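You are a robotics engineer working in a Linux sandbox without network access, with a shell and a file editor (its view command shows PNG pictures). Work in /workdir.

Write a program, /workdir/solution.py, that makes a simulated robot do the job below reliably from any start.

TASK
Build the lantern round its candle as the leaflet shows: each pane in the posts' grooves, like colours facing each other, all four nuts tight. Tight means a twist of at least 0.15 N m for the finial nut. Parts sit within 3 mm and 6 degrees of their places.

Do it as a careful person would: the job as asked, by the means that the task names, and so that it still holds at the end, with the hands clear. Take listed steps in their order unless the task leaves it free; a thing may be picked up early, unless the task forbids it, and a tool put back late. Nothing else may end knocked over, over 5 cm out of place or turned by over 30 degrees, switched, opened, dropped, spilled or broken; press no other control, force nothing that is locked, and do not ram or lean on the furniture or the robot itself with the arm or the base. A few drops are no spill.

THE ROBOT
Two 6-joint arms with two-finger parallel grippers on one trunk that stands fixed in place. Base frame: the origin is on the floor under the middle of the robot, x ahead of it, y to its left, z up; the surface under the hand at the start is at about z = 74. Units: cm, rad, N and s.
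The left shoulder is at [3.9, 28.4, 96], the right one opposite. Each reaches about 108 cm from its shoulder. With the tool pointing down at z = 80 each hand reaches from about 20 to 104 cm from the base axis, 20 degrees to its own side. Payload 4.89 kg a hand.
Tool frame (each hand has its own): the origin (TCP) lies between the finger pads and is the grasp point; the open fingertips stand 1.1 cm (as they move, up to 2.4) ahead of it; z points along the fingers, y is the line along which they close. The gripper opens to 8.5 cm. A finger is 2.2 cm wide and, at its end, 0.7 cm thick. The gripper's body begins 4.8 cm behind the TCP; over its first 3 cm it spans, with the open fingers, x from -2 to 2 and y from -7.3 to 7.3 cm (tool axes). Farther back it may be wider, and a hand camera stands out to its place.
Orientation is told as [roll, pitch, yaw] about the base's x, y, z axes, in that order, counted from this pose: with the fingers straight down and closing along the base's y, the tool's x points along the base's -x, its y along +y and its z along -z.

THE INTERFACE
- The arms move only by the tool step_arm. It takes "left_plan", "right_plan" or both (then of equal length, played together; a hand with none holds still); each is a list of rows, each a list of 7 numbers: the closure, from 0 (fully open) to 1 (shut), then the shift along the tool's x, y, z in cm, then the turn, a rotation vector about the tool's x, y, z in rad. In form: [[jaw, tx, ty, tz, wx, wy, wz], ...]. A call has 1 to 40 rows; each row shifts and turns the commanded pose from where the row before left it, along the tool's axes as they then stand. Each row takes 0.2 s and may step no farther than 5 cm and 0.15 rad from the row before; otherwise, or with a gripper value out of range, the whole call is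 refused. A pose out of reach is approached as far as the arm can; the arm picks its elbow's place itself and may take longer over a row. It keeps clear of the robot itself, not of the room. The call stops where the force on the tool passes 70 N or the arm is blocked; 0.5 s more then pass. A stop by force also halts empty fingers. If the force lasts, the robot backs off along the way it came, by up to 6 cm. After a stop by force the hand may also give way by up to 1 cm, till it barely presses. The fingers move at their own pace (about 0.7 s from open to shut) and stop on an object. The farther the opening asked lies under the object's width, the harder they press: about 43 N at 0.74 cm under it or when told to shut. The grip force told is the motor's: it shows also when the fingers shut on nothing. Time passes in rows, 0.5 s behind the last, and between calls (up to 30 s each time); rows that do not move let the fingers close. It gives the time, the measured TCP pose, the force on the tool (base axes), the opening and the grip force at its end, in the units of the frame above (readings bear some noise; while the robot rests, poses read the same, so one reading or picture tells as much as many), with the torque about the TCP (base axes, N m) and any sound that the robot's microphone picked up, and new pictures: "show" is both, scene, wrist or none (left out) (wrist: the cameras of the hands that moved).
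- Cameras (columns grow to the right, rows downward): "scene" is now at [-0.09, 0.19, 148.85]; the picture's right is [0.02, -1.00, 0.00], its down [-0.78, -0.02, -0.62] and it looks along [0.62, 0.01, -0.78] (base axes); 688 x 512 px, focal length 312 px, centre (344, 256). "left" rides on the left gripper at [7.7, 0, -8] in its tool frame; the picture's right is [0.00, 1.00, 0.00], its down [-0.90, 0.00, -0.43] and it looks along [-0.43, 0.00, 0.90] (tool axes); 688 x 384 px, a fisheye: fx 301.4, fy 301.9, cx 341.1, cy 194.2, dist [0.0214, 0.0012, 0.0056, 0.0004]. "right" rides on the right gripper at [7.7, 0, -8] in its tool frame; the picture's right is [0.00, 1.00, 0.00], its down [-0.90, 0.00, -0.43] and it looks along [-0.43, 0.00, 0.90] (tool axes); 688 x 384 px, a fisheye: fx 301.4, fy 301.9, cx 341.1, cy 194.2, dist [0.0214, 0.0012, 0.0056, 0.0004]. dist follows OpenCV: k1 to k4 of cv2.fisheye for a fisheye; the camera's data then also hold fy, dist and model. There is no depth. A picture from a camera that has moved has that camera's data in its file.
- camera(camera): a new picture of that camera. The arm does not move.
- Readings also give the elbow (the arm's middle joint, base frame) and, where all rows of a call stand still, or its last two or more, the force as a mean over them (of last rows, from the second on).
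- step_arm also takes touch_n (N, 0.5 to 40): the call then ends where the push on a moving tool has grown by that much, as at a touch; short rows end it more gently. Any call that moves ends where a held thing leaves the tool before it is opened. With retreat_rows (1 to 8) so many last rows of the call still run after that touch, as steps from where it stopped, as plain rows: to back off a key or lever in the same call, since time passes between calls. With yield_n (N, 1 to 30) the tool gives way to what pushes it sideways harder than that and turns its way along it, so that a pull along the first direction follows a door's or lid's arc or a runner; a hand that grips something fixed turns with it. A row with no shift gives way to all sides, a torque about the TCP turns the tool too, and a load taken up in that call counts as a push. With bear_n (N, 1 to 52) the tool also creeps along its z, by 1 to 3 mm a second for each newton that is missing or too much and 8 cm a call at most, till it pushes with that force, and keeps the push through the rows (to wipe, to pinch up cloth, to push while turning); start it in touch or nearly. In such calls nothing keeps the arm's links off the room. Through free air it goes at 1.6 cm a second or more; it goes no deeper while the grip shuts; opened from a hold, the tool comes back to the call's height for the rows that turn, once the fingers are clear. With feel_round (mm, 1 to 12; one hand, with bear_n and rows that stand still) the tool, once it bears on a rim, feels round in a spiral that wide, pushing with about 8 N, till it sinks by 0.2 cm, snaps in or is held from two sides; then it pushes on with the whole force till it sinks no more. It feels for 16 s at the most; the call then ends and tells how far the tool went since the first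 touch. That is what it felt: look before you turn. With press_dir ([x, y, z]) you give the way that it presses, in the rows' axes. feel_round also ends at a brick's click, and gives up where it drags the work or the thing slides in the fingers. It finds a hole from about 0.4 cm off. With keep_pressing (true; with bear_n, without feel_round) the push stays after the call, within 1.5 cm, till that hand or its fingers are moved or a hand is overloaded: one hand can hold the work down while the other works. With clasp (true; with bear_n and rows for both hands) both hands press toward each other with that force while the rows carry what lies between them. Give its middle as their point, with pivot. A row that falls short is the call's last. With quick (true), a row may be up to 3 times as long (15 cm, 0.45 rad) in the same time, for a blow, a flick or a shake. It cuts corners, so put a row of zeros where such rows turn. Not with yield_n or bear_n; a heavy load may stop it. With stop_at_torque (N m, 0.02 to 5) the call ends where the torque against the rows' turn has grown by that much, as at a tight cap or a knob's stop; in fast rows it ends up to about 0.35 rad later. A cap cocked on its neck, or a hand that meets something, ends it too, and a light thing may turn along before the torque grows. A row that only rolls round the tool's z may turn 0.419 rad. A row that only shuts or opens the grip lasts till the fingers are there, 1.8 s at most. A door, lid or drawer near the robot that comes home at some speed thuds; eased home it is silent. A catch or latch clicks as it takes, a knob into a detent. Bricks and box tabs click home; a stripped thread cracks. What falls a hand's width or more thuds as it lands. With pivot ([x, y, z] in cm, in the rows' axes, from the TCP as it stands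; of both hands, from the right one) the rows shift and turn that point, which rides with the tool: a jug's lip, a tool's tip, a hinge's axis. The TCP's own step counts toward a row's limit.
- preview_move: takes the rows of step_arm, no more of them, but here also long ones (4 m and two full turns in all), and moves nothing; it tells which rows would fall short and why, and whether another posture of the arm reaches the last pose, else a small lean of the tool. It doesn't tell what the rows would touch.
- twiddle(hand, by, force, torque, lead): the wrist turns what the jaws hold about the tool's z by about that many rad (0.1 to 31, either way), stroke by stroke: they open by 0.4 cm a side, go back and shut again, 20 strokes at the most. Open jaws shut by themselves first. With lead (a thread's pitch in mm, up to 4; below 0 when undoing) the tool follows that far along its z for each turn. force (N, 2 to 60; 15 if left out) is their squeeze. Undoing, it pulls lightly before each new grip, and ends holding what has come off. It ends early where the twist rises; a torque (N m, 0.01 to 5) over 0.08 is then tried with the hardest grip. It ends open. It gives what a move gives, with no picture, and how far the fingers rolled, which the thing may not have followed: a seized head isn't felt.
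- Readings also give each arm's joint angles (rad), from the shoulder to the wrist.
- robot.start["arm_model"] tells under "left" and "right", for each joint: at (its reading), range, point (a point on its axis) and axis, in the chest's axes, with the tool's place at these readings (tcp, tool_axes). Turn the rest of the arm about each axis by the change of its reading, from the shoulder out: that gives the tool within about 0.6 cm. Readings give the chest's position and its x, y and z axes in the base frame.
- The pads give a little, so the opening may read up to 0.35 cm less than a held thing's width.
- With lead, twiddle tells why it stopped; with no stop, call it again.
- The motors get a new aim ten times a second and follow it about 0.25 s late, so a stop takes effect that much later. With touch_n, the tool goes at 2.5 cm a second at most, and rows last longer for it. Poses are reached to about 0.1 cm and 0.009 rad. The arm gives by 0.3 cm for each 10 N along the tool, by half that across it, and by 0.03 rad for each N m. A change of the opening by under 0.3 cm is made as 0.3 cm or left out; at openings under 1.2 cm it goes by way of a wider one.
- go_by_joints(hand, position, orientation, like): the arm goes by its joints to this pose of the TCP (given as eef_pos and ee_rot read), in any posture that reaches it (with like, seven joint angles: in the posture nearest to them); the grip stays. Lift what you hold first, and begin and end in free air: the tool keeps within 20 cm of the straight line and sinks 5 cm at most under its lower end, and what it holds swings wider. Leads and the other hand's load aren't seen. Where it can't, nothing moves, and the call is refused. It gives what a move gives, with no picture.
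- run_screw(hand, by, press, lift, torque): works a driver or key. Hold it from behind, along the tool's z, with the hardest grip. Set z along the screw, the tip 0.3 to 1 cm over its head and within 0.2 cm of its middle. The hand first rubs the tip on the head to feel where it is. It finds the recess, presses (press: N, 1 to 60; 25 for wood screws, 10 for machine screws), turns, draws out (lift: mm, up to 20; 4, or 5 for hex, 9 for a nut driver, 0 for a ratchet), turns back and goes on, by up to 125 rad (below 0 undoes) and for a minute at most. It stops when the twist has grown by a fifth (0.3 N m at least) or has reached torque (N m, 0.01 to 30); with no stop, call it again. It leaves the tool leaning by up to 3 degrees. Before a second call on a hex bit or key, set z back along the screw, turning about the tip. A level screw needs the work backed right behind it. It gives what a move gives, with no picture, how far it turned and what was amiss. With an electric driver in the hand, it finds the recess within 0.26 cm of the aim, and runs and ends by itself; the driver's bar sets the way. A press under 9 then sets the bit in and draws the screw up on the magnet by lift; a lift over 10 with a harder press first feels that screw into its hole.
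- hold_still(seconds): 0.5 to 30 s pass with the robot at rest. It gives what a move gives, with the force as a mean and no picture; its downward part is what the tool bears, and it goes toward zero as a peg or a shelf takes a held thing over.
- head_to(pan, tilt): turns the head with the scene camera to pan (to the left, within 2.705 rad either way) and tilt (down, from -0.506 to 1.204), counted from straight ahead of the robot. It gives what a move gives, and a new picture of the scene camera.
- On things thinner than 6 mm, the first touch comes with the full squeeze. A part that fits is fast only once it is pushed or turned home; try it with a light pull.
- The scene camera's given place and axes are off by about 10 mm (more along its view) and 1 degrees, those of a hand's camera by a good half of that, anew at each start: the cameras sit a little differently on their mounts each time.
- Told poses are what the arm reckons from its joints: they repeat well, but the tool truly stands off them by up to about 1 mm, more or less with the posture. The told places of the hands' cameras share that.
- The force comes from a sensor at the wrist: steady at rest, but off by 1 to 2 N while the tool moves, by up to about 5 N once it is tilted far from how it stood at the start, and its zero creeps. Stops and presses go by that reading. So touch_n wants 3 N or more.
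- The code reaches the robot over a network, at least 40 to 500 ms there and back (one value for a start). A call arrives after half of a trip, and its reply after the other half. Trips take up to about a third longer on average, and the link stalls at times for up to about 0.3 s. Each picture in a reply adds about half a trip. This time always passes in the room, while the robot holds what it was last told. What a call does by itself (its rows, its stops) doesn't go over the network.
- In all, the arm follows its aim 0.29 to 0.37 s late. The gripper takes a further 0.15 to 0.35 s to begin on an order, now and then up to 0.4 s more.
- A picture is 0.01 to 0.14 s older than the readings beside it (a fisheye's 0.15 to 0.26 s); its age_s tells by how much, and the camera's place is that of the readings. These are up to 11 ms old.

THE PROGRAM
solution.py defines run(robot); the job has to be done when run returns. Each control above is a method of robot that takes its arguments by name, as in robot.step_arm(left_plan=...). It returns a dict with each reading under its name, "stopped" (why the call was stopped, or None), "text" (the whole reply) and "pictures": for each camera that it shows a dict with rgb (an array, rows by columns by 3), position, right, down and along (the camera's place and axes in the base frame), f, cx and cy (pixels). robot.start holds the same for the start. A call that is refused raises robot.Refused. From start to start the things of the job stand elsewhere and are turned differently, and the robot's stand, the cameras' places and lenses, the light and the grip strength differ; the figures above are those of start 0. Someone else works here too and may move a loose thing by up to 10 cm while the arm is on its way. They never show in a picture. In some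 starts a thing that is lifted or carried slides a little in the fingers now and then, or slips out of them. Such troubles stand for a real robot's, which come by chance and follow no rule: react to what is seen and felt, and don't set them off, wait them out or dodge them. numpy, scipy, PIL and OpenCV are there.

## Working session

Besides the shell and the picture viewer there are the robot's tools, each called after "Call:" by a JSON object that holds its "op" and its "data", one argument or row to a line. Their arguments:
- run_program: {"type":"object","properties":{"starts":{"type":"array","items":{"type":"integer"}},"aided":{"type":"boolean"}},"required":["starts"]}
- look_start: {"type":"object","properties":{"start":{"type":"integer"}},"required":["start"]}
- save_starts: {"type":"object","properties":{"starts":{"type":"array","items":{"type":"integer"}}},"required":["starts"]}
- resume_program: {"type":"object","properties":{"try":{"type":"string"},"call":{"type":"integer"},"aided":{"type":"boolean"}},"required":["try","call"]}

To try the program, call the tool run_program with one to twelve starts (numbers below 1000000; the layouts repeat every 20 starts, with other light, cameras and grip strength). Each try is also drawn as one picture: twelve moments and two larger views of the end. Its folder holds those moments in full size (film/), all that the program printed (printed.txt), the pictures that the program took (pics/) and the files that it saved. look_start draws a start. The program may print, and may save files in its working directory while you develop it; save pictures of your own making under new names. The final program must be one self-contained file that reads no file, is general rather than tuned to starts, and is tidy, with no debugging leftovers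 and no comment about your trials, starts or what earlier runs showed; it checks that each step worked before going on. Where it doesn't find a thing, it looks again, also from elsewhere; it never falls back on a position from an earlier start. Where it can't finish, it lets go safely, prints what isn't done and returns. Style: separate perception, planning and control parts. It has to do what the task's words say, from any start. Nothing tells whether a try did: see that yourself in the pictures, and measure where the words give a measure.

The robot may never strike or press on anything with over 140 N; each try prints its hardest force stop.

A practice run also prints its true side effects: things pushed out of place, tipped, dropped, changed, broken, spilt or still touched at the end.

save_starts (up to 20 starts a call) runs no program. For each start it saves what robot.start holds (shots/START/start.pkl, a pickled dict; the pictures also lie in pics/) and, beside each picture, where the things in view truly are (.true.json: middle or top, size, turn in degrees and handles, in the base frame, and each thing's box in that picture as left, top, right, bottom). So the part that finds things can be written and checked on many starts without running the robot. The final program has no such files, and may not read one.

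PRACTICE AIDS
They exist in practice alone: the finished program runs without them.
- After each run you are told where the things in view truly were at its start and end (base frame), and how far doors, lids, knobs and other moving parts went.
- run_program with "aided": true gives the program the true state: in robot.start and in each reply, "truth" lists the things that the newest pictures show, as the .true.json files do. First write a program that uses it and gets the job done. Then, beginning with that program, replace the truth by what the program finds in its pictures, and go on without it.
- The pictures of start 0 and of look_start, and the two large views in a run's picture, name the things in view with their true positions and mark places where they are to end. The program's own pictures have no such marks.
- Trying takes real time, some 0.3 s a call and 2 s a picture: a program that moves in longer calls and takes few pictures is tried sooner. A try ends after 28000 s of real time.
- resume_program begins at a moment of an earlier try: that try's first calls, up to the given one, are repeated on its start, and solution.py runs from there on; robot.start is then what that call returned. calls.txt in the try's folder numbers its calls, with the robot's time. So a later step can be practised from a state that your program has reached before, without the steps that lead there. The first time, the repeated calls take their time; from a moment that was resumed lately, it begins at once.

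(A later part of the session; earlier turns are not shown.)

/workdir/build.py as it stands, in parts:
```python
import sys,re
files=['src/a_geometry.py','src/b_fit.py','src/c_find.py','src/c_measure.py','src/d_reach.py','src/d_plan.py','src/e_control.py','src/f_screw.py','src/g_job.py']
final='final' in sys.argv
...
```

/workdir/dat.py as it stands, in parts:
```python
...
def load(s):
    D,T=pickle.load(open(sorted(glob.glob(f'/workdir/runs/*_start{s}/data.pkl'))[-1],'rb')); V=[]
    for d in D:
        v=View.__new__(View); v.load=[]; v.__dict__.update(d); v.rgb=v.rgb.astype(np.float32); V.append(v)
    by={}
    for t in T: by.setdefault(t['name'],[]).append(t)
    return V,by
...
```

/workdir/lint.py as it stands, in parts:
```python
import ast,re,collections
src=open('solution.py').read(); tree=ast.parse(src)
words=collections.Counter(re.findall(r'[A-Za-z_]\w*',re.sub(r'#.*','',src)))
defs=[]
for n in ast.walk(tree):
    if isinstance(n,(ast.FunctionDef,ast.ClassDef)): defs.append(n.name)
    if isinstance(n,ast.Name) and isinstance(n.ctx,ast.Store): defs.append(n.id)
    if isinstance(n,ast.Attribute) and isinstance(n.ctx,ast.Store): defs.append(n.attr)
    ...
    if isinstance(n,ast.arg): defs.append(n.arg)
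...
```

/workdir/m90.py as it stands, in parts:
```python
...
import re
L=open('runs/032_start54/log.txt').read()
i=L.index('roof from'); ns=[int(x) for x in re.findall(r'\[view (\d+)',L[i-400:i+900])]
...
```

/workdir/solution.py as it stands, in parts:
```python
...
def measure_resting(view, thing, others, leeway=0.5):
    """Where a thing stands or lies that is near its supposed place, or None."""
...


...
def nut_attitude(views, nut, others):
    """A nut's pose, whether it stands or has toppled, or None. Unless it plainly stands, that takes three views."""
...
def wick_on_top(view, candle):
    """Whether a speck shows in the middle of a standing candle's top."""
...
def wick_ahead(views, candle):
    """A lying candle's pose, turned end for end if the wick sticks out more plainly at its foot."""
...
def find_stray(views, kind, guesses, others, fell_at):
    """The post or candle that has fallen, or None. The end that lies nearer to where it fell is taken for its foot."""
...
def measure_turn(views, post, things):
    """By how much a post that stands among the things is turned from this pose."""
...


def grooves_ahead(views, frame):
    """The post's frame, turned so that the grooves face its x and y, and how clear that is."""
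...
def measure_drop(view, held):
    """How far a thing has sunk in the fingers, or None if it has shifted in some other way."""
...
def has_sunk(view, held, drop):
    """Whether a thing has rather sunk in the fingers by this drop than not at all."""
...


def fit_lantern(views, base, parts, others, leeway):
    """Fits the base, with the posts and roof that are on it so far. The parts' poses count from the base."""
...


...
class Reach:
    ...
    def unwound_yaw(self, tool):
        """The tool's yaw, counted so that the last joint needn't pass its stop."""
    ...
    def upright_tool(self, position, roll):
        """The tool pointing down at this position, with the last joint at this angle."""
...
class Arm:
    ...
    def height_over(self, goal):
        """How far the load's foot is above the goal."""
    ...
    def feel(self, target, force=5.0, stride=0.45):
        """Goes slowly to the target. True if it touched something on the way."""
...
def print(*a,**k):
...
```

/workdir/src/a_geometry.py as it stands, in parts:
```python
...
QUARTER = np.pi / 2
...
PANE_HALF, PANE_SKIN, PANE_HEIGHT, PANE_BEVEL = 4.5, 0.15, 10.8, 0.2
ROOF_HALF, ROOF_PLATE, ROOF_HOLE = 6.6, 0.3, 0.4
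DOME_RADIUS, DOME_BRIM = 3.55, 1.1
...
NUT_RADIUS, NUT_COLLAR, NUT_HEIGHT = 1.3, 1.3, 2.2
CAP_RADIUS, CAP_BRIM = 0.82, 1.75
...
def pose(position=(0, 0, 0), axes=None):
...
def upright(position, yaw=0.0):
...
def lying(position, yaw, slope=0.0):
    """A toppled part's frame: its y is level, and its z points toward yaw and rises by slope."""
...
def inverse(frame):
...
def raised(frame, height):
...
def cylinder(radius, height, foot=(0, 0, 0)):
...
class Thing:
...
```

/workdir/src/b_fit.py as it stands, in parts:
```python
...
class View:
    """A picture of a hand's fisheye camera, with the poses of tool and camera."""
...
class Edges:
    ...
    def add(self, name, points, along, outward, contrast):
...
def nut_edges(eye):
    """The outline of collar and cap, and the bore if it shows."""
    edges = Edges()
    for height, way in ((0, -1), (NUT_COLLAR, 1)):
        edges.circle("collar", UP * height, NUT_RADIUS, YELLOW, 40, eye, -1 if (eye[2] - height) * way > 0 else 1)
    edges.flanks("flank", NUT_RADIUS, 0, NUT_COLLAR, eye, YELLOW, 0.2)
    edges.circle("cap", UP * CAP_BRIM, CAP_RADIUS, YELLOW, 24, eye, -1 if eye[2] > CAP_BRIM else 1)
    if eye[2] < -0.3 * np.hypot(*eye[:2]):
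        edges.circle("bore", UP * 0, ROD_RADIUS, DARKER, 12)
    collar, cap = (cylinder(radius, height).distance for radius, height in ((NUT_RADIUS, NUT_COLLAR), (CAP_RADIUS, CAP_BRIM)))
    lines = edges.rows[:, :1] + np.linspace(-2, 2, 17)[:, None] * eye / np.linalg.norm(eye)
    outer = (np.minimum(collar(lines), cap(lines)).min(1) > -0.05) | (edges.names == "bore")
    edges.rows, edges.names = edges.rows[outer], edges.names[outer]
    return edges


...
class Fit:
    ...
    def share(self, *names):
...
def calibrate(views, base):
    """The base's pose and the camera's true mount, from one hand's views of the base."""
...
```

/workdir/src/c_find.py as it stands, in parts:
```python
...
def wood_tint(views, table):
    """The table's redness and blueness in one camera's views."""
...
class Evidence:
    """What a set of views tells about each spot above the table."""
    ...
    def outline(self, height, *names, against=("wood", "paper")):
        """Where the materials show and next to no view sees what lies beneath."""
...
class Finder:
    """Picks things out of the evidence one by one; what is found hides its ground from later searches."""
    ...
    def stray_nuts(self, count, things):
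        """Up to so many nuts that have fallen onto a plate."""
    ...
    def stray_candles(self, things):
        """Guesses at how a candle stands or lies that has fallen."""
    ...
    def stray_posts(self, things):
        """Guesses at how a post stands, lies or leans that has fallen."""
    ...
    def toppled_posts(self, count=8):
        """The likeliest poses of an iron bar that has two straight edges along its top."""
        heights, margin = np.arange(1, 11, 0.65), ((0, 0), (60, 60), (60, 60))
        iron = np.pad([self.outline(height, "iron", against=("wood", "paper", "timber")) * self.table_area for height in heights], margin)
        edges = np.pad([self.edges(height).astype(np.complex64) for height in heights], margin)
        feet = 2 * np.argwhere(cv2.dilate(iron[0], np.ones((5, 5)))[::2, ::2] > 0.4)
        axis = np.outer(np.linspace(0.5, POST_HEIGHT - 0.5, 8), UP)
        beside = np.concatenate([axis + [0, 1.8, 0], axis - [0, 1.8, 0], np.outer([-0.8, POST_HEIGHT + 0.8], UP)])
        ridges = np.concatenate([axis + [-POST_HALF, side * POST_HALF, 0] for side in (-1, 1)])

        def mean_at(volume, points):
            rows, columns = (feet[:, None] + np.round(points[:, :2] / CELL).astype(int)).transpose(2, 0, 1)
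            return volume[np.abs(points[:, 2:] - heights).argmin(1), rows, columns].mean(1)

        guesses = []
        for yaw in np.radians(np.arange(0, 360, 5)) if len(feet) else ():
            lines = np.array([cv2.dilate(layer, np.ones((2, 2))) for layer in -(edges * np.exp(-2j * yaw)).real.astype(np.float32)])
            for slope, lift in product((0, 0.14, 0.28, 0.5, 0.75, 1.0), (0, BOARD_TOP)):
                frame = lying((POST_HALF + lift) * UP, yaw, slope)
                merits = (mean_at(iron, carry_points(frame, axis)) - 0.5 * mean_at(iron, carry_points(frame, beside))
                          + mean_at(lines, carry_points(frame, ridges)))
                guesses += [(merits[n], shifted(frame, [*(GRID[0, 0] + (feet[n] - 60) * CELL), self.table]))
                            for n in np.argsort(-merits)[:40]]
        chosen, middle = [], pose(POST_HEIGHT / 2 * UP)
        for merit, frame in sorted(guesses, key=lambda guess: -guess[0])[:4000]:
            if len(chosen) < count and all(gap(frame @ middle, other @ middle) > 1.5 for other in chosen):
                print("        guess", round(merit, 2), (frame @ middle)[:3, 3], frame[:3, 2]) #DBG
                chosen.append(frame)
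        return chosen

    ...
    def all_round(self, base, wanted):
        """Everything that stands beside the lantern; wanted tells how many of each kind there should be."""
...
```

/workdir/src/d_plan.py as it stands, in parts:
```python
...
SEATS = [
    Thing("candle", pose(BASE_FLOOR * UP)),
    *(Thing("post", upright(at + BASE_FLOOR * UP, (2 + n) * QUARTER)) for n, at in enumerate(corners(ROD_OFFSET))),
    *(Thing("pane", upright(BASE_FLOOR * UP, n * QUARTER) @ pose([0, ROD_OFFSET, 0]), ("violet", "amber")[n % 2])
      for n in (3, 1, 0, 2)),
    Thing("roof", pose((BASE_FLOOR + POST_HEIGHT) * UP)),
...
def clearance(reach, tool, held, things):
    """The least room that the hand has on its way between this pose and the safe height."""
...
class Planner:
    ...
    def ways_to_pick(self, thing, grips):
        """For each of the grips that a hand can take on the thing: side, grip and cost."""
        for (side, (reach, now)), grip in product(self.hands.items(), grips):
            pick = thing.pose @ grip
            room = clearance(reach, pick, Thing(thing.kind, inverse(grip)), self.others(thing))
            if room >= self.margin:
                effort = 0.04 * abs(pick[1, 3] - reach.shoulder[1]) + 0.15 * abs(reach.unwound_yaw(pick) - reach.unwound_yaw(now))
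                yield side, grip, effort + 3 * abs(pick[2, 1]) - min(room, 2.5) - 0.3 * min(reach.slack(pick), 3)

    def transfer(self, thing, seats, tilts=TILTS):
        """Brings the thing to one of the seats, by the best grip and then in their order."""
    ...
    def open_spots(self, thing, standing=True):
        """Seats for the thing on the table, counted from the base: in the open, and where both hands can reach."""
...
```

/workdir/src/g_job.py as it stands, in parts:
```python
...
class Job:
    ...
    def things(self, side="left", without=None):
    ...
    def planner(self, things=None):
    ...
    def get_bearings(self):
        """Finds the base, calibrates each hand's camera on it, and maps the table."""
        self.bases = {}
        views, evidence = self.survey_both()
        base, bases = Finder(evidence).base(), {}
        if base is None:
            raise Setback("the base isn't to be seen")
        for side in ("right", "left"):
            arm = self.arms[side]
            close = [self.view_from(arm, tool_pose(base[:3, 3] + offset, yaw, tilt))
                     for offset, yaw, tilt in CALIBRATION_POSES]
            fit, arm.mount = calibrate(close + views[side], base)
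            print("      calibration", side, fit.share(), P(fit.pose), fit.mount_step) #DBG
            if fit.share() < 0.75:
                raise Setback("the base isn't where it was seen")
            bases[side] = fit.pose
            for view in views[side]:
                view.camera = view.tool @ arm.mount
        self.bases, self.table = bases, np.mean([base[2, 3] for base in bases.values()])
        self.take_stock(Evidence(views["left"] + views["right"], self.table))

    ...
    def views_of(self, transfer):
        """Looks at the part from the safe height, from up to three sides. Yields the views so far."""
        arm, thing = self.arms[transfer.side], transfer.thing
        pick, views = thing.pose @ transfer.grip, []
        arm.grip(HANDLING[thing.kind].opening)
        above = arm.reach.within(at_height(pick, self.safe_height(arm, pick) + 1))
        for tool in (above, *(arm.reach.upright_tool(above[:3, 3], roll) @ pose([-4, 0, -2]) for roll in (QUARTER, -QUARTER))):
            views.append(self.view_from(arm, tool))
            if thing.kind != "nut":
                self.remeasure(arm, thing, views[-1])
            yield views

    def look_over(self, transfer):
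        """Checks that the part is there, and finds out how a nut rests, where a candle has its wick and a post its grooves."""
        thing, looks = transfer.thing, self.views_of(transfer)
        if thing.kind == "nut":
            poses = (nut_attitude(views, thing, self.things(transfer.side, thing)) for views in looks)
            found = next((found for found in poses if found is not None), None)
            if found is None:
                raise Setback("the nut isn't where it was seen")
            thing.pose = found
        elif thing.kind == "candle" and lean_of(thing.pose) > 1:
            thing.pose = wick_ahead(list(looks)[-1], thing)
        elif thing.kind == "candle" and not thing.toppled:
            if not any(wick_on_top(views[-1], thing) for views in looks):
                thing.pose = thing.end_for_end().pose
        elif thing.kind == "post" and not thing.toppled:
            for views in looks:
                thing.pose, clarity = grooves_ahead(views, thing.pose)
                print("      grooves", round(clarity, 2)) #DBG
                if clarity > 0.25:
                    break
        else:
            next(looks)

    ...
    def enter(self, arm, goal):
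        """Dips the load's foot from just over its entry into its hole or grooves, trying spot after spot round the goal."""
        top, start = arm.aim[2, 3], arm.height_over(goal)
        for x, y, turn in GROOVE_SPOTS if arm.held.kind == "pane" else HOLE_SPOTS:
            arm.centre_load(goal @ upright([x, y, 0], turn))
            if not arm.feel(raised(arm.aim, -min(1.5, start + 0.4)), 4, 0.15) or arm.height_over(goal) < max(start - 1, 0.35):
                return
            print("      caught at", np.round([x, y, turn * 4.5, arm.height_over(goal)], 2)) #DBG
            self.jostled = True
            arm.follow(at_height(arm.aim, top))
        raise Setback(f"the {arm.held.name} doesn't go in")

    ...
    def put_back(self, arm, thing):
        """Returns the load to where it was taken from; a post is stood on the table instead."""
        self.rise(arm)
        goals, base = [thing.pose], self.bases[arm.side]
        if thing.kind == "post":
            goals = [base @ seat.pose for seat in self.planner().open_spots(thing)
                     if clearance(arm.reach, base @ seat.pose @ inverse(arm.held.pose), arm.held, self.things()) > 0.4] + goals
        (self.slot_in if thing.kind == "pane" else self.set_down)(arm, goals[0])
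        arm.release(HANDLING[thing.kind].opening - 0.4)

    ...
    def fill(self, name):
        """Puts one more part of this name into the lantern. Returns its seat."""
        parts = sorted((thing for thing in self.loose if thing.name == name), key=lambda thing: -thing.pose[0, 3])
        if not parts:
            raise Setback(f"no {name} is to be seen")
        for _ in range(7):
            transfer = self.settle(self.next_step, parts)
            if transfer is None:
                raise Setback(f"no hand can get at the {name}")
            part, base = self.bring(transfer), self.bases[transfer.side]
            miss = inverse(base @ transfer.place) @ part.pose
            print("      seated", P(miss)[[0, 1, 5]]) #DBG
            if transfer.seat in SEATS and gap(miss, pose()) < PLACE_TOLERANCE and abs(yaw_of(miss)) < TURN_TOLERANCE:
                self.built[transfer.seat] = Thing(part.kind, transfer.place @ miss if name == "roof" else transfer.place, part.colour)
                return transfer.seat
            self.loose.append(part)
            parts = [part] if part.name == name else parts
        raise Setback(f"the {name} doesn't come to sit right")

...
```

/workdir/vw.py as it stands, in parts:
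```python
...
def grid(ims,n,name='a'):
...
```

```bash
cd /workdir && python3 - <<'E'
def sub(p,a,b):
    s=open(p).read(); assert s.count(a)==1,(p,a); open(p,'w').write(s.replace(a,b))
sub('src/a_geometry.py',"ROOF_HALF, ROOF_PLATE, ROOF_HOLE = 6.6, 0.3, 0.4","ROOF_HALF, ROOF_PLATE = 6.6, 0.3")
sub('src/b_fit.py',"""    collar, cap = (cylinder(radius, height).distance for radius, height in ((NUT_RADIUS, NUT_COLLAR), (CAP_RADIUS, CAP_BRIM)))
""","""    collar, cap = cylinder(NUT_RADIUS, NUT_COLLAR).distance, cylinder(CAP_RADIUS, CAP_BRIM).distance
""")
sub('src/c_find.py',"""        iron = np.pad([self.outline(height, "iron", against=("wood", "paper", "timber")) * self.table_area for height in heights], margin)
""","""        iron = np.pad([self.outline(height, "iron", against=("wood", "paper", "timber")) * self.table_area
                       for height in heights], margin)
""")
sub('src/c_find.py',"""            lines = np.array([cv2.dilate(layer, np.ones((2, 2))) for layer in -(edges * np.exp(-2j * yaw)).real.astype(np.float32)])
""","""            lengthwise = -(edges * np.exp(-2j * yaw)).real.astype(np.float32)
            lines = np.array([cv2.dilate(layer, np.ones((2, 2))) for layer in lengthwise])
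""")
sub('src/c_find.py',"for merit, frame in sorted(guesses, key","for _, frame in sorted(guesses, key")
sub('src/c_find.py','''print("        guess", round(merit, 2), (frame''','''print("        guess", round(_, 2), (frame''')
sub('src/d_plan.py',"""                effort = 0.04 * abs(pick[1, 3] - reach.shoulder[1]) + 0.15 * abs(reach.unwound_yaw(pick) - reach.unwound_yaw(now))
""","""                effort = (0.04 * abs(pick[1, 3] - reach.shoulder[1])
                          + 0.15 * abs(reach.unwound_yaw(pick) - reach.unwound_yaw(now)))
""")
g='src/g_job.py'
sub(g,"""        for tool in (above, *(arm.reach.upright_tool(above[:3, 3], roll) @ pose([-4, 0, -2]) for roll in (QUARTER, -QUARTER))):
""","""        sideways = [arm.reach.upright_tool(above[:3, 3], roll) @ pose([-4, 0, -2]) for roll in (QUARTER, -QUARTER)]
        for tool in (above, *sideways):
""")
sub(g,'''"""Checks that the part is there, and finds out how a nut rests, where a candle has its wick and a post its grooves."""''',
 '''"""Checks that the part is there, and finds out how a nut rests, where a wick is and where the grooves are."""''')
sub(g,"""            if not arm.feel(raised(arm.aim, -min(1.5, start + 0.4)), 4, 0.15) or arm.height_over(goal) < max(start - 1, 0.35):
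""","""            touched = arm.feel(raised(arm.aim, -min(1.5, start + 0.4)), 4, 0.15)
            if not touched or arm.height_over(goal) < max(start - 1, 0.35):
""")
sub(g,"""            goals = [base @ seat.pose for seat in self.planner().open_spots(thing)
                     if clearance(arm.reach, base @ seat.pose @ inverse(arm.held.pose), arm.held, self.things()) > 0.4] + goals
""","""            spots = [base @ seat.pose for seat in self.planner().open_spots(thing)]
            goals = [spot for spot in spots
                     if clearance(arm.reach, spot @ inverse(arm.held.pose), arm.held, self.things()) > 0.4] + goals
""")
sub(g,"""                self.built[transfer.seat] = Thing(part.kind, transfer.place @ miss if name == "roof" else transfer.place, part.colour)
""","""                place = transfer.place @ miss if name == "roof" else transfer.place
                self.built[transfer.seat] = Thing(part.kind, place, part.colour)
""")
E
python3 build.py final && python3 lint.py && cat > fuzz.py <<'E'
import warnings, pickle, traceback, copy, numpy as np
import solution as S
from solution import *
def lv(d,n):
    x=pickle.load(open(f'runs/{d}/view{n:03d}.pkl','rb')); v=View.__new__(View); v.load=[]; v.__dict__.update(x); v.rgb=v.rgb.astype(np.float32); return v
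d='032_start54'
def T(name,f):
    with warnings.catch_warnings(record=True) as w:
        warnings.simplefilter('always')
        try: r=f(); ok='ok'
        except Setback as e: ok='setback'
        except Exception as e: ok='CRASH '+repr(e)[:80]+' @'+traceback.extract_tb(e.__traceback__)[-1].name
    if ok!='ok' or w: print(name,ok,{str(x.message)[:50] for x in w})
for mode in ('real','black','white'):
    v=lv(d,77)
    if mode!='real': v.rgb[:]=0 if mode=='black' else 255
    for where in ([66,-2.5,74],[66,60,74],[-100,0,74],[66,-2.5,140]):
        base=upright(where); others=[Thing('base',base)]
        for kind,col in (('candle',None),('post',None),('pane','amber'),('roof',None),('nut',None)):
            t=Thing(kind,upright(np.add(where,[10,3,0])),col) if col else Thing(kind,upright(np.add(where,[10,3,0])))
            T(f'{mode} {where} rest {kind}',lambda:measure_resting(v,t,others))
            h=copy.copy(t); h.pose=inverse(v.tool)@t.pose
            T(f'{mode} {where} drop {kind}',lambda:(measure_drop(v,h),has_sunk(v,h,1.)))
        T(f'{mode} {where} nut',lambda:nut_attitude([v]*3,Thing('nut',upright(where)),others))
        T(f'{mode} {where} wick',lambda:(wick_on_top(v,Thing('candle',base)),wick_ahead([v],Thing('candle',lying(np.array(where),0.)))))
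        T(f'{mode} {where} groove',lambda:(grooves_ahead([v],base),measure_turn([v],base,others)))
        T(f'{mode} {where} lantern',lambda:fit_lantern([v],base,SEATS[:10],[],.4).share())
        T(f'{mode} {where} calib',lambda:calibrate([v]*3,base)[0].share())
    vs=[lv(d,n) for n in range(12)]
    for x in vs:
        if mode!='real': x.rgb[:]=0 if mode=='black' else 255
    def survey():
        w=wood_tint(vs,74.)
        for x in vs: x.wood=w
        ev=Evidence(vs,74.); Finder(ev).base(); Finder(ev).base(True); f=Finder(ev); base=upright([66,-2.5,74])
        th=f.all_round(base,Counter(s.kind for s in SEATS))+[Thing('base',base)]
        find_stray(vs,'candle',f.stray_candles(th),th,base); find_stray(vs,'post',f.stray_posts(th),th,base); f.stray_nuts(2,th)
    T(mode+' survey',survey)
print('done')
E
time python3 fuzz.py 2>&1 | tail -40
```

```text
once only: ['run']
longest 124 0
triple blank 0
done
real	2m11.658s
user	2m18.123s
sys	0m2.951s
```

```bash
cd /workdir && grep -n -i -E "\b(start [0-9]|starts|trial|run [0-9]|runs|earlier|debug|seen in|practice|truth|todo)\b" solution.py; grep -n "open(\|np.load\|imread\|imwrite" solution.py; cp solution.py old/final_a.py; md5sum solution.py
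```

```text
939:    def fit(trial):
940:        return fit_edges(views, model, nudged(frame, np.array(trial, float)), leeway * np.array([1, 1, 0, lean, 0, turn]),
1571:        """Runs the nut down, with the TCP at the position, tightens it and lets go."""
84053513de08f40d2c8d5286264e4b67  solution.py
```

Call:
{"op": "run_program", "data": {
  "starts": [59,60,61,62,63,64,65,66]
}}

```text
start 59: the program ran to its end; ended at 1556 s after 807 calls; force stops 0; side effects: none; picture: runs/034_start59/film.png
truly, at the start (base frame, cm): lantern candle middle [85.2, -5.7, 76.9], turned 114.0 degrees; grooved post middle [79.0, 27.3, 80.9], turned -89.0 degrees; grooved post middle [79.1, 20.7, 80.9], turned -89.0 degrees; grooved post middle [85.6, 27.4, 80.9], turned -89.0 degrees; grooved post middle [85.7, 20.8, 80.9], turned -89.0 degrees; amber pane middle [74.0, -5.7, 80.2], turned 0.0 degrees; violet pane middle [74.1, -17.7, 80.2], turned 0.0 degrees; amber pane middle [74.0, -9.7, 80.2], turned 0.0 degrees; violet pane middle [74.1, -13.7, 80.2], turned 0.0 degrees; lantern roof middle [59.4, 34.8, 76.1], turned 80.0 degrees; finial nut middle [56.9, -17.6, 75.1], turned 170.0 degrees; finial nut middle [58.3, 17.5, 75.1], turned 6.0 degrees; finial nut middle [49.8, 0.8, 75.1], turned -2.0 degrees; finial nut middle [58.2, 11.9, 75.1], turned 24.0 degrees; peg board middle [82.3, 24.1, 75.5], turned -89.0 degrees; pane rack middle [74.0, -11.7, 75.7], turned -90.0 degrees
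truly, at the end (base frame, cm): grooved post middle [65.9, 2.2, 80.7], turned 0.0 degrees; grooved post middle [76.2, 2.3, 80.7], turned 91.0 degrees; grooved post middle [76.2, 12.8, 80.7], turned -180.0 degrees; grooved post middle [65.7, 12.7, 80.7], turned -90.0 degrees; amber pane middle [65.8, 7.4, 80.6], turned -89.0 degrees; amber pane middle [76.2, 7.5, 80.6], turned 90.0 degrees; violet pane middle [71.1, 2.3, 80.6], turned 1.0 degrees; lantern roof middle [70.9, 7.5, 88.3], turned 90.0 degrees; finial nut middle [65.7, 12.7, 87.6], turned -47.0 degrees; finial nut middle [76.1, 12.7, 87.6], turned 151.0 degrees; finial nut middle [76.2, 2.3, 87.6], turned 84.0 degrees; finial nut middle [65.8, 2.3, 87.6], turned 164.0 degrees
Looking again: the roof left the left hand.
Looking again: the nut isn't where it was seen.
The lantern is built, and its four nuts are tight.

start 60: the program ran to its end; ended at 1315 s after 605 calls; force stops 0; side effects: none; picture: runs/034_start60/film.png
truly, at the start (base frame, cm): lantern candle middle [44.0, -25.2, 76.9], turned -9.0 degrees; grooved post middle [67.8, 24.4, 80.9], turned -53.0 degrees; grooved post middle [71.7, 19.1, 80.9], turned -53.0 degrees; grooved post middle [73.0, 28.4, 80.9], turned -53.0 degrees; grooved post middle [77.0, 23.1, 80.9], turned -53.0 degrees; amber pane middle [63.6, -19.3, 80.2], turned -1.0 degrees; violet pane middle [63.3, -31.3, 80.2], turned -1.0 degrees; amber pane middle [63.5, -23.3, 80.2], turned -1.0 degrees; violet pane middle [63.4, -27.3, 80.2], turned -1.0 degrees; lantern roof middle [46.1, 6.1, 76.1], turned 128.0 degrees; finial nut middle [65.9, 10.6, 75.1], turned 155.0 degrees; finial nut middle [72.5, -18.4, 75.1], turned -103.0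 degrees; finial nut middle [53.9, -14.7, 75.1], turned -51.0 degrees; finial nut middle [44.5, -11.0, 75.1], turned -150.0 degrees; pane rack middle [63.5, -25.3, 75.7], turned -91.0 degrees; peg board middle [72.4, 23.7, 75.5], turned -53.0 degrees
truly, at the end (base frame, cm): grooved post middle [71.1, -7.7, 80.7], turned 89.0 degrees; grooved post middle [60.8, -7.8, 80.7], turned 0.0 degrees; grooved post middle [60.7, 2.7, 80.7], turned -89.0 degrees; violet pane middle [66.0, -7.7, 80.6], turned 1.0 degrees; amber pane middle [60.8, -2.6, 80.6], turned -89.0 degrees; lantern roof middle [66.0, -2.5, 88.3], turned 90.0 degrees; finial nut middle [60.8, -7.7, 87.6], turned -25.0 degrees; finial nut middle [71.2, 2.7, 87.6], turned -23.0 degrees; finial nut middle [60.8, 2.7, 87.6], turned 84.0 degrees; finial nut middle [71.2, -7.7, 87.6], turned -108.0 degrees; pane rack middle [63.5, -24.9, 75.7], turned -92.0 degrees
The lantern is built, and its four nuts are tight.

start 61: the program ran to its end; ended at 1589 s after 725 calls; force stops 0; side effects: none; picture: runs/034_start61/film.png
truly, at the start (base frame, cm): lantern candle middle [56.6, -4.8, 76.9], turned 125.0 degrees; grooved post middle [83.0, 24.0, 80.9], turned -99.0 degrees; grooved post middle [82.0, 17.4, 80.9], turned -99.0 degrees; grooved post middle [89.5, 23.0, 80.9], turned -99.0 degrees; grooved post middle [88.5, 16.5, 80.9], turned -99.0 degrees; amber pane middle [74.2, -17.3, 80.2], turned 4.0 degrees; violet pane middle [75.1, -29.2, 80.2], turned 4.0 degrees; amber pane middle [74.5, -21.3, 80.2], turned 4.0 degrees; violet pane middle [74.8, -25.2, 80.2], turned 4.0 degrees; lantern roof middle [67.8, 20.9, 76.1], turned 129.0 degrees; finial nut middle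 [48.5, -27.4, 75.1], turned 151.0 degrees; finial nut middle [84.8, -37.8, 75.1], turned -156.0 degrees; finial nut middle [85.8, -15.9, 75.1], turned 52.0 degrees; finial nut middle [71.0, -34.9, 75.1], turned 69.0 degrees; pane rack middle [74.6, -23.2, 75.7], turned -86.0 degrees; lantern base middle [76.0, -2.5, 80.7], turned -90.0 degrees
truly, at the end (base frame, cm): grooved post middle [70.8, -7.7, 80.7], turned -1.0 degrees; grooved post middle [81.2, -7.8, 80.7], turned 90.0 degrees; grooved post middle [81.2, 2.6, 80.7], turned -180.0 degrees; grooved post middle [70.9, 2.7, 80.7], turned -90.0 degrees; amber pane middle [70.8, -2.5, 80.6], turned 89.0 degrees; violet pane middle [76.1, 2.5, 80.6], turned -1.0 degrees; violet pane middle [76.1, -7.7, 80.6], turned 0.0 degrees; lantern roof middle [76.1, -2.6, 88.3], turned 89.0 degrees; finial nut middle [81.2, -7.8, 87.6], turned -174.0 degrees; finial nut middle [70.8, -7.7, 87.6], turned 69.0 degrees; finial nut middle [81.3, 2.6, 87.6], turned -159.0 degrees; finial nut middle [70.9, 2.7, 87.6], turned 114.0 degrees
Looking again: the nut left the right hand.
The lantern is built, and its four nuts are tight.

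start 62: the program ran to its end; ended at 2063 s after 861 calls; force stops 0; side effects: none; picture: runs/034_start62/film.png
truly, at the start (base frame, cm): lantern candle middle [52.8, 16.5, 76.9], turned 7.0 degrees; grooved post middle [73.6, 34.0, 80.9], turned -108.0 degrees; grooved post middle [71.5, 27.7, 80.9], turned -108.0 degrees; grooved post middle [79.9, 31.9, 80.9], turned -108.0 degrees; grooved post middle [77.8, 25.6, 80.9], turned -108.0 degrees; amber pane middle [75.4, -3.3, 80.2], turned 16.0 degrees; violet pane middle [78.8, -14.8, 80.2], turned 16.0 degrees; amber pane middle [76.5, -7.2, 80.2], turned 16.0 degrees; violet pane middle [77.7, -11.0, 80.2], turned 16.0 degrees; lantern roof middle [49.4, 31.4, 76.1], turned -133.0 degrees; finial nut middle [60.6, 18.2, 75.1], turned 79.0 degrees; finial nut middle [87.3, -8.4, 75.1], turned 3.0 degrees; finial nut middle [82.8, 3.9, 75.1], turned 102.0 degrees; finial nut middle [82.4, 15.2, 75.1], turned 27.0 degrees; peg board middle [75.7, 29.8, 75.5], turned -108.0 degrees; lantern base middle [71.0, 12.5, 80.7], turned -90.0 degrees
truly, at the end (base frame, cm): grooved post middle [65.9, 7.2, 80.7], turned 1.0 degrees; grooved post middle [76.2, 7.4, 80.7], turned 90.0 degrees; grooved post middle [76.2, 17.8, 80.7], turned -180.0 degrees; grooved post middle [65.7, 17.7, 80.7], turned -90.0 degrees; amber pane middle [65.8, 12.5, 80.6], turned 91.0 degrees; violet pane middle [71.0, 7.3, 80.6], turned 1.0 degrees; amber pane middle [76.3, 12.6, 80.6], turned 90.0 degrees; lantern roof middle [71.0, 12.6, 88.3], turned -180.0 degrees; finial nut middle [76.2, 7.3, 87.6], turned 128.0 degrees; finial nut middle [65.8, 7.3, 87.6], turned 126.0 degrees; finial nut middle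 [65.8, 17.7, 87.6], turned 96.0 degrees; finial nut middle [76.2, 17.7, 87.6], turned 147.0 degrees
Looking again: the nut isn't where it was seen.
Looking again: the roof doesn't go in.
The lantern is built, and its four nuts are tight.

start 63: the program ran to its end; ended at 1364 s after 624 calls; force stops 0; side effects: none; picture: runs/034_start63/film.png
truly, at the start (base frame, cm): lantern candle middle [56.4, -2.1, 76.9], turned 109.0 degrees; grooved post middle [72.4, 22.3, 80.9], turned -61.0 degrees; grooved post middle [75.6, 16.5, 80.9], turned -61.0 degrees; grooved post middle [78.1, 25.5, 80.9], turned -61.0 degrees; grooved post middle [81.4, 19.8, 80.9], turned -61.0 degrees; amber pane middle [83.6, -14.8, 80.2], turned 4.0 degrees; violet pane middle [84.4, -26.7, 80.2], turned 4.0 degrees; amber pane middle [83.9, -18.7, 80.2], turned 4.0 degrees; violet pane middle [84.1, -22.7, 80.2], turned 4.0 degrees; lantern roof middle [54.0, 12.1, 76.1], turned 97.0 degrees; finial nut middle [63.3, -11.4, 75.1], turned 150.0 degrees; finial nut middle [71.0, -15.7, 75.1], turned 100.0 degrees; finial nut middle [66.0, -24.1, 75.1], turned 55.0 degrees; finial nut middle [56.9, -23.5, 75.1], turned -170.0 degrees; peg board middle [76.9, 21.0, 75.5], turned -61.0 degrees; pane rack middle [84.0, -20.7, 75.7], turned -86.0 degrees
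truly, at the end (base frame, cm): grooved post middle [81.1, -7.7, 80.7], turned 90.0 degrees; grooved post middle [70.7, -7.8, 80.7], turned 0.0 degrees; grooved post middle [70.7, 2.6, 80.7], turned -89.0 degrees; amber pane middle [70.8, -2.5, 80.6], turned 90.0 degrees; violet pane middle [75.9, -7.7, 80.6], turned 0.0 degrees; lantern roof middle [76.0, -2.6, 88.3], turned 90.0 degrees; finial nut middle [70.8, 2.7, 87.6], turned 113.0 degrees; finial nut middle [81.2, 2.7, 87.6], turned -166.0 degrees; finial nut middle [70.8, -7.7, 87.6], turned 114.0 degrees; finial nut middle [81.2, -7.7, 87.6], turned -113.0 degrees
The lantern is built, and its four nuts are tight.

start 64: the program ran to its end; ended at 1314 s after 668 calls; force stops 0; side effects: none; picture: runs/034_start64/film.png
truly, at the start (base frame, cm): lantern candle middle [55.6, -33.1, 76.9], turned -29.0 degrees; grooved post middle [67.4, 20.9, 80.9], turned -94.0 degrees; grooved post middle [66.9, 14.3, 80.9], turned -94.0 degrees; grooved post middle [73.9, 20.4, 80.9], turned -94.0 degrees; grooved post middle [73.5, 13.9, 80.9], turned -94.0 degrees; amber pane middle [75.8, -9.6, 80.2], turned 6.0 degrees; violet pane middle [77.0, -21.5, 80.2], turned 6.0 degrees; amber pane middle [76.2, -13.5, 80.2], turned 6.0 degrees; violet pane middle [76.6, -17.5, 80.2], turned 6.0 degrees; lantern roof middle [48.8, 20.9, 76.1], turned -4.0 degrees; finial nut middle [66.6, -12.1, 75.1], turned -30.0 degrees; finial nut middle [54.1, -12.7, 75.1], turned -108.0 degrees; finial nut middle [69.1, -32.4, 75.1], turned -145.0 degrees; finial nut middle [47.8, -13.1, 75.1], turned -46.0 degrees; peg board middle [70.4, 17.4, 75.5], turned -94.0 degrees; lantern base middle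 [66.0, 2.5, 80.7], turned -90.0 degrees
truly, at the end (base frame, cm): grooved post middle [60.8, -2.7, 80.7], turned 0.0 degrees; grooved post middle [71.2, -2.8, 80.7], turned 90.0 degrees; grooved post middle [71.3, 7.7, 80.7], turned 180.0 degrees; grooved post middle [60.8, 7.7, 80.7], turned -91.0 degrees; amber pane middle [60.8, 2.5, 80.6], turned 90.0 degrees; violet pane middle [66.0, 7.7, 80.6], turned 0.0 degrees; violet pane middle [66.0, -2.7, 80.6], turned 0.0 degrees; lantern roof middle [66.0, 2.5, 88.3], turned 0.0 degrees; finial nut middle [60.8, -2.7, 87.6], turned 4.0 degrees; finial nut middle [60.8, 7.7, 87.6], turned 6.0 degrees; finial nut middle [71.2, 7.7, 87.6], turned -9.0 degrees; finial nut middle [71.2, -2.7, 87.6], turned -32.0 degrees
Looking again: the nut left the right hand.
The lantern is built, and its four nuts are tight.

start 65: the program ran to its end; ended at 1590 s after 747 calls; force stops 0; side effects: none; picture: runs/034_start65/film.png
truly, at the start (base frame, cm): lantern candle middle [60.3, -8.4, 76.9], turned 133.0 degrees; grooved post middle [81.6, 25.6, 80.9], turned -77.0 degrees; grooved post middle [83.0, 19.2, 80.9], turned -77.0 degrees; grooved post middle [88.0, 27.1, 80.9], turned -77.0 degrees; grooved post middle [89.5, 20.7, 80.9], turned -77.0 degrees; amber pane middle [77.5, -18.8, 80.2], turned 29.0 degrees; violet pane middle [83.2, -29.3, 80.2], turned 29.0 degrees; amber pane middle [79.4, -22.3, 80.2], turned 29.0 degrees; violet pane middle [81.3, -25.8, 80.2], turned 29.0 degrees; lantern roof middle [57.1, 20.1, 76.1], turned 68.0 degrees; finial nut middle [71.8, 14.3, 75.1], turned 36.0 degrees; finial nut middle [51.6, -5.4, 75.1], turned -148.0 degrees; finial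 nut middle [89.0, -4.6, 75.1], turned 45.0 degrees; finial nut middle [66.6, -34.6, 75.1], turned -114.0 degrees; peg board middle [85.5, 23.2, 75.5], turned -77.0 degrees; pane rack middle [80.3, -24.0, 75.7], turned -61.0 degrees
truly, at the end (base frame, cm): grooved post middle [81.2, -7.8, 80.7], turned 90.0 degrees; grooved post middle [70.7, -7.8, 80.7], turned -1.0 degrees; grooved post middle [70.8, 2.7, 80.7], turned -90.0 degrees; grooved post middle [81.2, 2.6, 80.7], turned -180.0 degrees; amber pane middle [70.8, -2.5, 80.6], turned 89.0 degrees; violet pane middle [76.0, 2.6, 80.6], turned -1.0 degrees; violet pane middle [75.9, -7.8, 80.6], turned 0.0 degrees; lantern roof middle [76.0, -2.6, 88.3], turned 90.0 degrees; finial nut middle [70.8, -7.7, 87.6], turned 127.0 degrees; finial nut middle [81.2, -7.8, 87.6], turned -26.0 degrees; finial nut middle [81.2, 2.6, 87.6], turned -1.0 degrees; finial nut middle [70.8, 2.7, 87.6], turned 26.0 degrees
Looking again: the nut isn't where it was seen.
The lantern is built, and its four nuts are tight.

start 66: the program ran to its end; ended at 1316 s after 654 calls; force stops 0; side effects: none; picture: runs/034_start66/film.png
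truly, at the start (base frame, cm): lantern candle middle [58.6, -24.5, 76.9], turned 6.0 degrees; grooved post middle [63.1, 26.4, 80.9], turned -86.0 degrees; grooved post middle [63.5, 19.8, 80.9], turned -86.0 degrees; grooved post middle [69.7, 26.9, 80.9], turned -86.0 degrees; grooved post middle [70.1, 20.3, 80.9], turned -86.0 degrees; amber pane middle [71.7, -15.5, 80.2], turned 26.0 degrees; violet pane middle [76.9, -26.3, 80.2], turned 26.0 degrees; amber pane middle [73.4, -19.1, 80.2], turned 26.0 degrees; violet pane middle [75.1, -22.7, 80.2], turned 26.0 degrees; lantern roof middle [45.2, 5.6, 76.1], turned -57.0 degrees; finial nut middle [57.8, -12.6, 75.1], turned -169.0 degrees; finial nut middle [77.9, -2.5, 75.1], turned -19.0 degrees; finial nut middle [61.3, -30.0, 75.1], turned -8.0 degrees; finial nut middle [42.4, -24.0, 75.1], turned 103.0 degrees; peg board middle [66.6, 23.3, 75.5], turned -86.0 degrees; lantern base middle [66.0, 2.5, 80.7], turned -90.0 degrees
truly, at the end (base frame, cm): grooved post middle [71.3, -2.7, 80.7], turned 91.0 degrees; grooved post middle [60.9, -2.8, 80.7], turned 0.0 degrees; grooved post middle [60.8, 7.7, 80.7], turned -89.0 degrees; amber pane middle [60.9, 2.4, 80.6], turned 90.0 degrees; violet pane middle [66.0, -2.8, 80.6], turned 0.0 degrees; lantern roof middle [66.0, 2.5, 88.3], turned -90.0 degrees; finial nut middle [60.8, -2.7, 87.6], turned -59.0 degrees; finial nut middle [60.8, 7.7, 87.6], turned -27.0 degrees; finial nut middle [71.2, 7.7, 87.6], turned 125.0 degrees; finial nut middle [71.2, -2.7, 87.6], turned 166.0 degrees
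The lantern is built, and its four nuts are tight.
```

View /workdir/runs/034_start59/film.png

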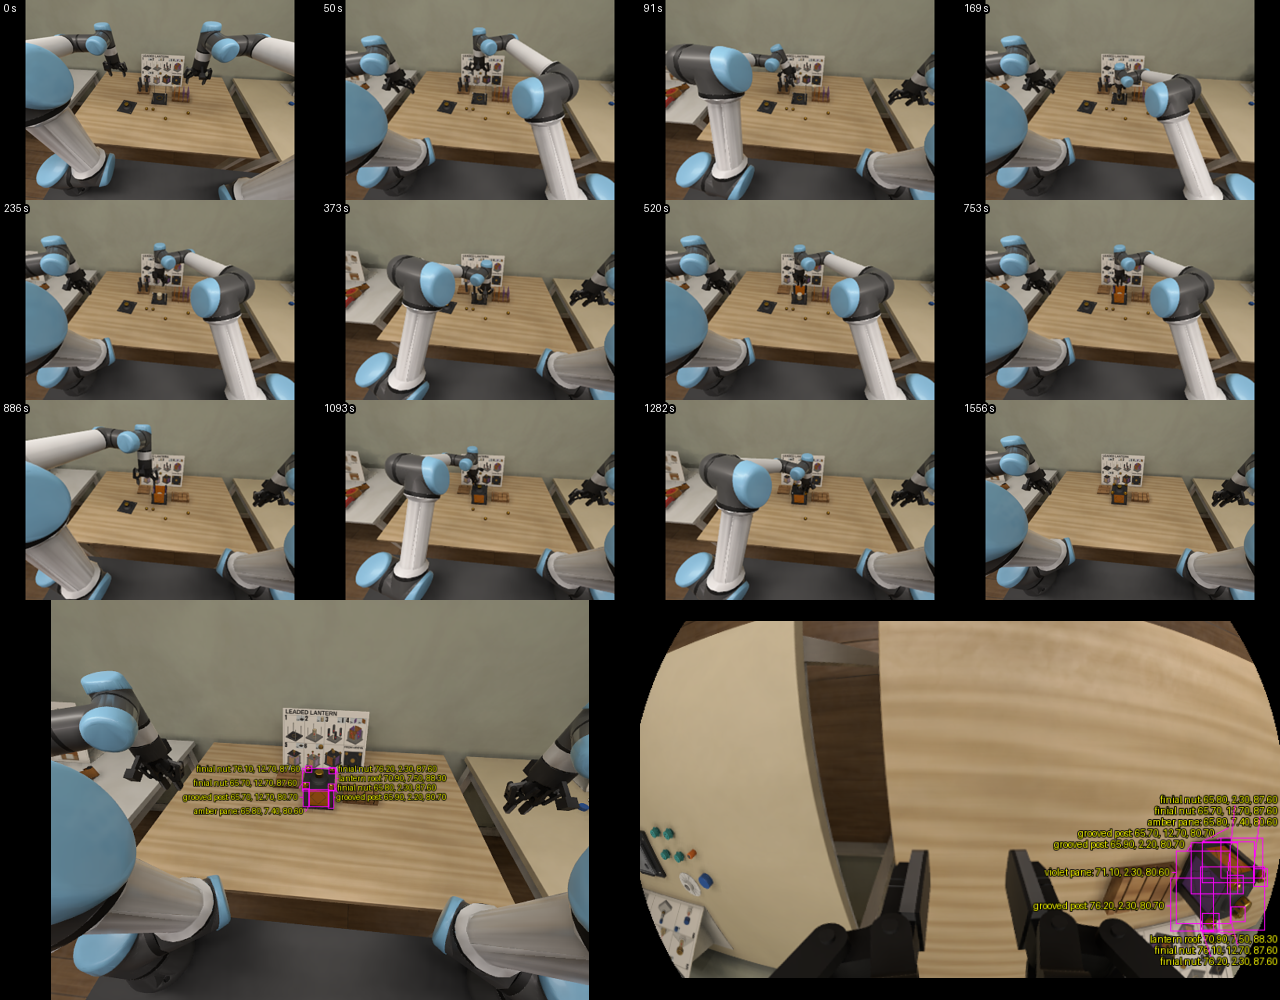

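```bash
cd /workdir && ls runs/034_start62/pics | wc -l; ls runs/034_start62/pics | tr '\n' ' ' | sed 's/[0-9]*_[a-z]*.json //g' | cut -c1-2500; echo; grep -n camera runs/034_start62/calls.txt | awk '{printf "%s ",$0}' | sed 's/[0-9]*://g; s/ s camera//g' | cut -c1-2500
```

```text
282
000_left.png 000_right.png 000_scene.png 005_left.png 008_left.png 010_left.png 013_left.png 017_left.png 019_left.png 026_right.png 029_right.png 031_right.png 034_right.png 036_right.png 039_right.png 042_right.png 045_right.png 047_right.png 050_right.png 052_right.png 055_right.png 061_left.png 064_left.png 066_left.png 069_left.png 071_left.png 074_left.png 079_left.png 084_left.png 092_left.png 105_left.png 108_left.png 112_left.png 119_left.png 125_left.png 130_left.png 133_left.png 140_left.png 142_left.png 146_left.png 148_left.png 150_left.png 152_left.png 157_right.png 159_right.png 161_right.png 163_right.png 166_right.png 168_right.png 173_left.png 176_left.png 183_left.png 192_left.png 196_left.png 200_left.png 206_left.png 215_left.png 218_left.png 222_left.png 228_left.png 243_left.png 247_left.png 251_left.png 254_left.png 262_left.png 276_left.png 279_left.png 282_left.png 284_left.png 286_left.png 289_left.png 296_left.png 303_left.png 311_right.png 314_right.png 316_right.png 318_right.png 323_right.png 329_right.png 342_right.png 346_right.png 349_right.png 351_right.png 353_right.png 357_right.png 364_right.png 384_right.png 386_right.png 388_right.png 390_right.png 395_right.png 397_right.png 399_right.png 401_right.png 404_right.png 410_right.png 420_right.png 422_right.png 424_right.png 426_right.png 433_left.png 436_left.png 443_left.png 529_left.png 537_left.png 540_left.png 542_left.png 544_left.png 546_left.png 548_left.png 554_right.png 556_right.png 559_right.png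 561_right.png 564_right.png 566_right.png 571_left.png 573_left.png 575_left.png 578_left.png 581_left.png 587_left.png 603_left.png 605_left.png 608_left.png 610_left.png 616_right.png 619_right.png 621_right.png 624_right.png 627_right.png 634_right.png 706_left.png 709_left.png 715_left.png 782_left.png 786_left.png 793_left.png 850_left.png 854_left.png 860_left.png 

4 8.3 6 12.1 8 16.0 10 19.8 13 25.1 15 28.7 20 39.4 22 43.1 24 46.9 26 50.6 28 54.2 30 57.8 32 68.3 34 74.1 36 78.5 38 86.0 40 90.0 42 95.8 46 108.4 48 114.1 50 118.5 52 126.2 54 130.1 56 135.8 60 157.5 64 165.6 70 182.1 81 203.9 84 214.1 87 220.5 93 235.7 98 247.5 102 259.1 105 265.0 111 278.9 113 282.8 116 288.0 118 291.8 120 295.2 122 298.7 126 307.3 128 311.0 130 314.6 132 318.4 134 321.7 136 325.3 140 349.2 143 355.6 149 371.6 157 394.2 161 402.6 164 406.6 170 421.8 178 444.0 181 452.0 184 456.0 190 473.0 203 503.9 207 512.9 211 524.0 214 528.7 221 548.6 234 579.4 237 585.7 239 589.7 241 595.5 243 601.3 246 612.4 252 627.9 259 648.1 266 665.6 269 673.1 271 678.8 273 684.6 277 694.0 283 710.0 295 738.8 299 746.7 302 754.0 304 759.8 306 765.6 309 773.3 316 789.8 335 833.5 337 839.3 339 845.1 341 847.8 345 857.7 347 863.6 349 869.4 351 875.2 354 883.2 360 898.7 369 922.6 371 927.6 373 933.4 375 939.1 381 954.5 384 959.6 391 976.5 474 1127.1 482 1146.5 485 1151.9 487 1155.8 489 1159.5 491 1163.1 493 1166.6 498 1178.3 500 1182.0 503 1187.5 505 1191.2 508 1196.6 510 1200.2 515 1222.2 517 1228.6 519 1234.4 521 1240.2 524 1248.0 530 1262.5 546 1295.8 548 1301.6 550 1307.3 552 1309.9 558 1326.7 561 1334.7 563 1340.5 566 1348.0 569 1356.7 576 1376.2 645 1542.3 648 1548.2 654 1564.7 719 1718.9 723 1727.2 730 1743.8 786 1882.3 789 1889.5 795 1904.9 
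```

```bash
cd /workdir && python3 - <<'E'
import cv2
from vw import grid
d='runs/034_start62/pics/'
grid([cv2.imread(d+n+'.png') for n in ('436_left','443_left','529_left','581_left','587_left','605_left')],2)
E
```

```text
(no output)
```

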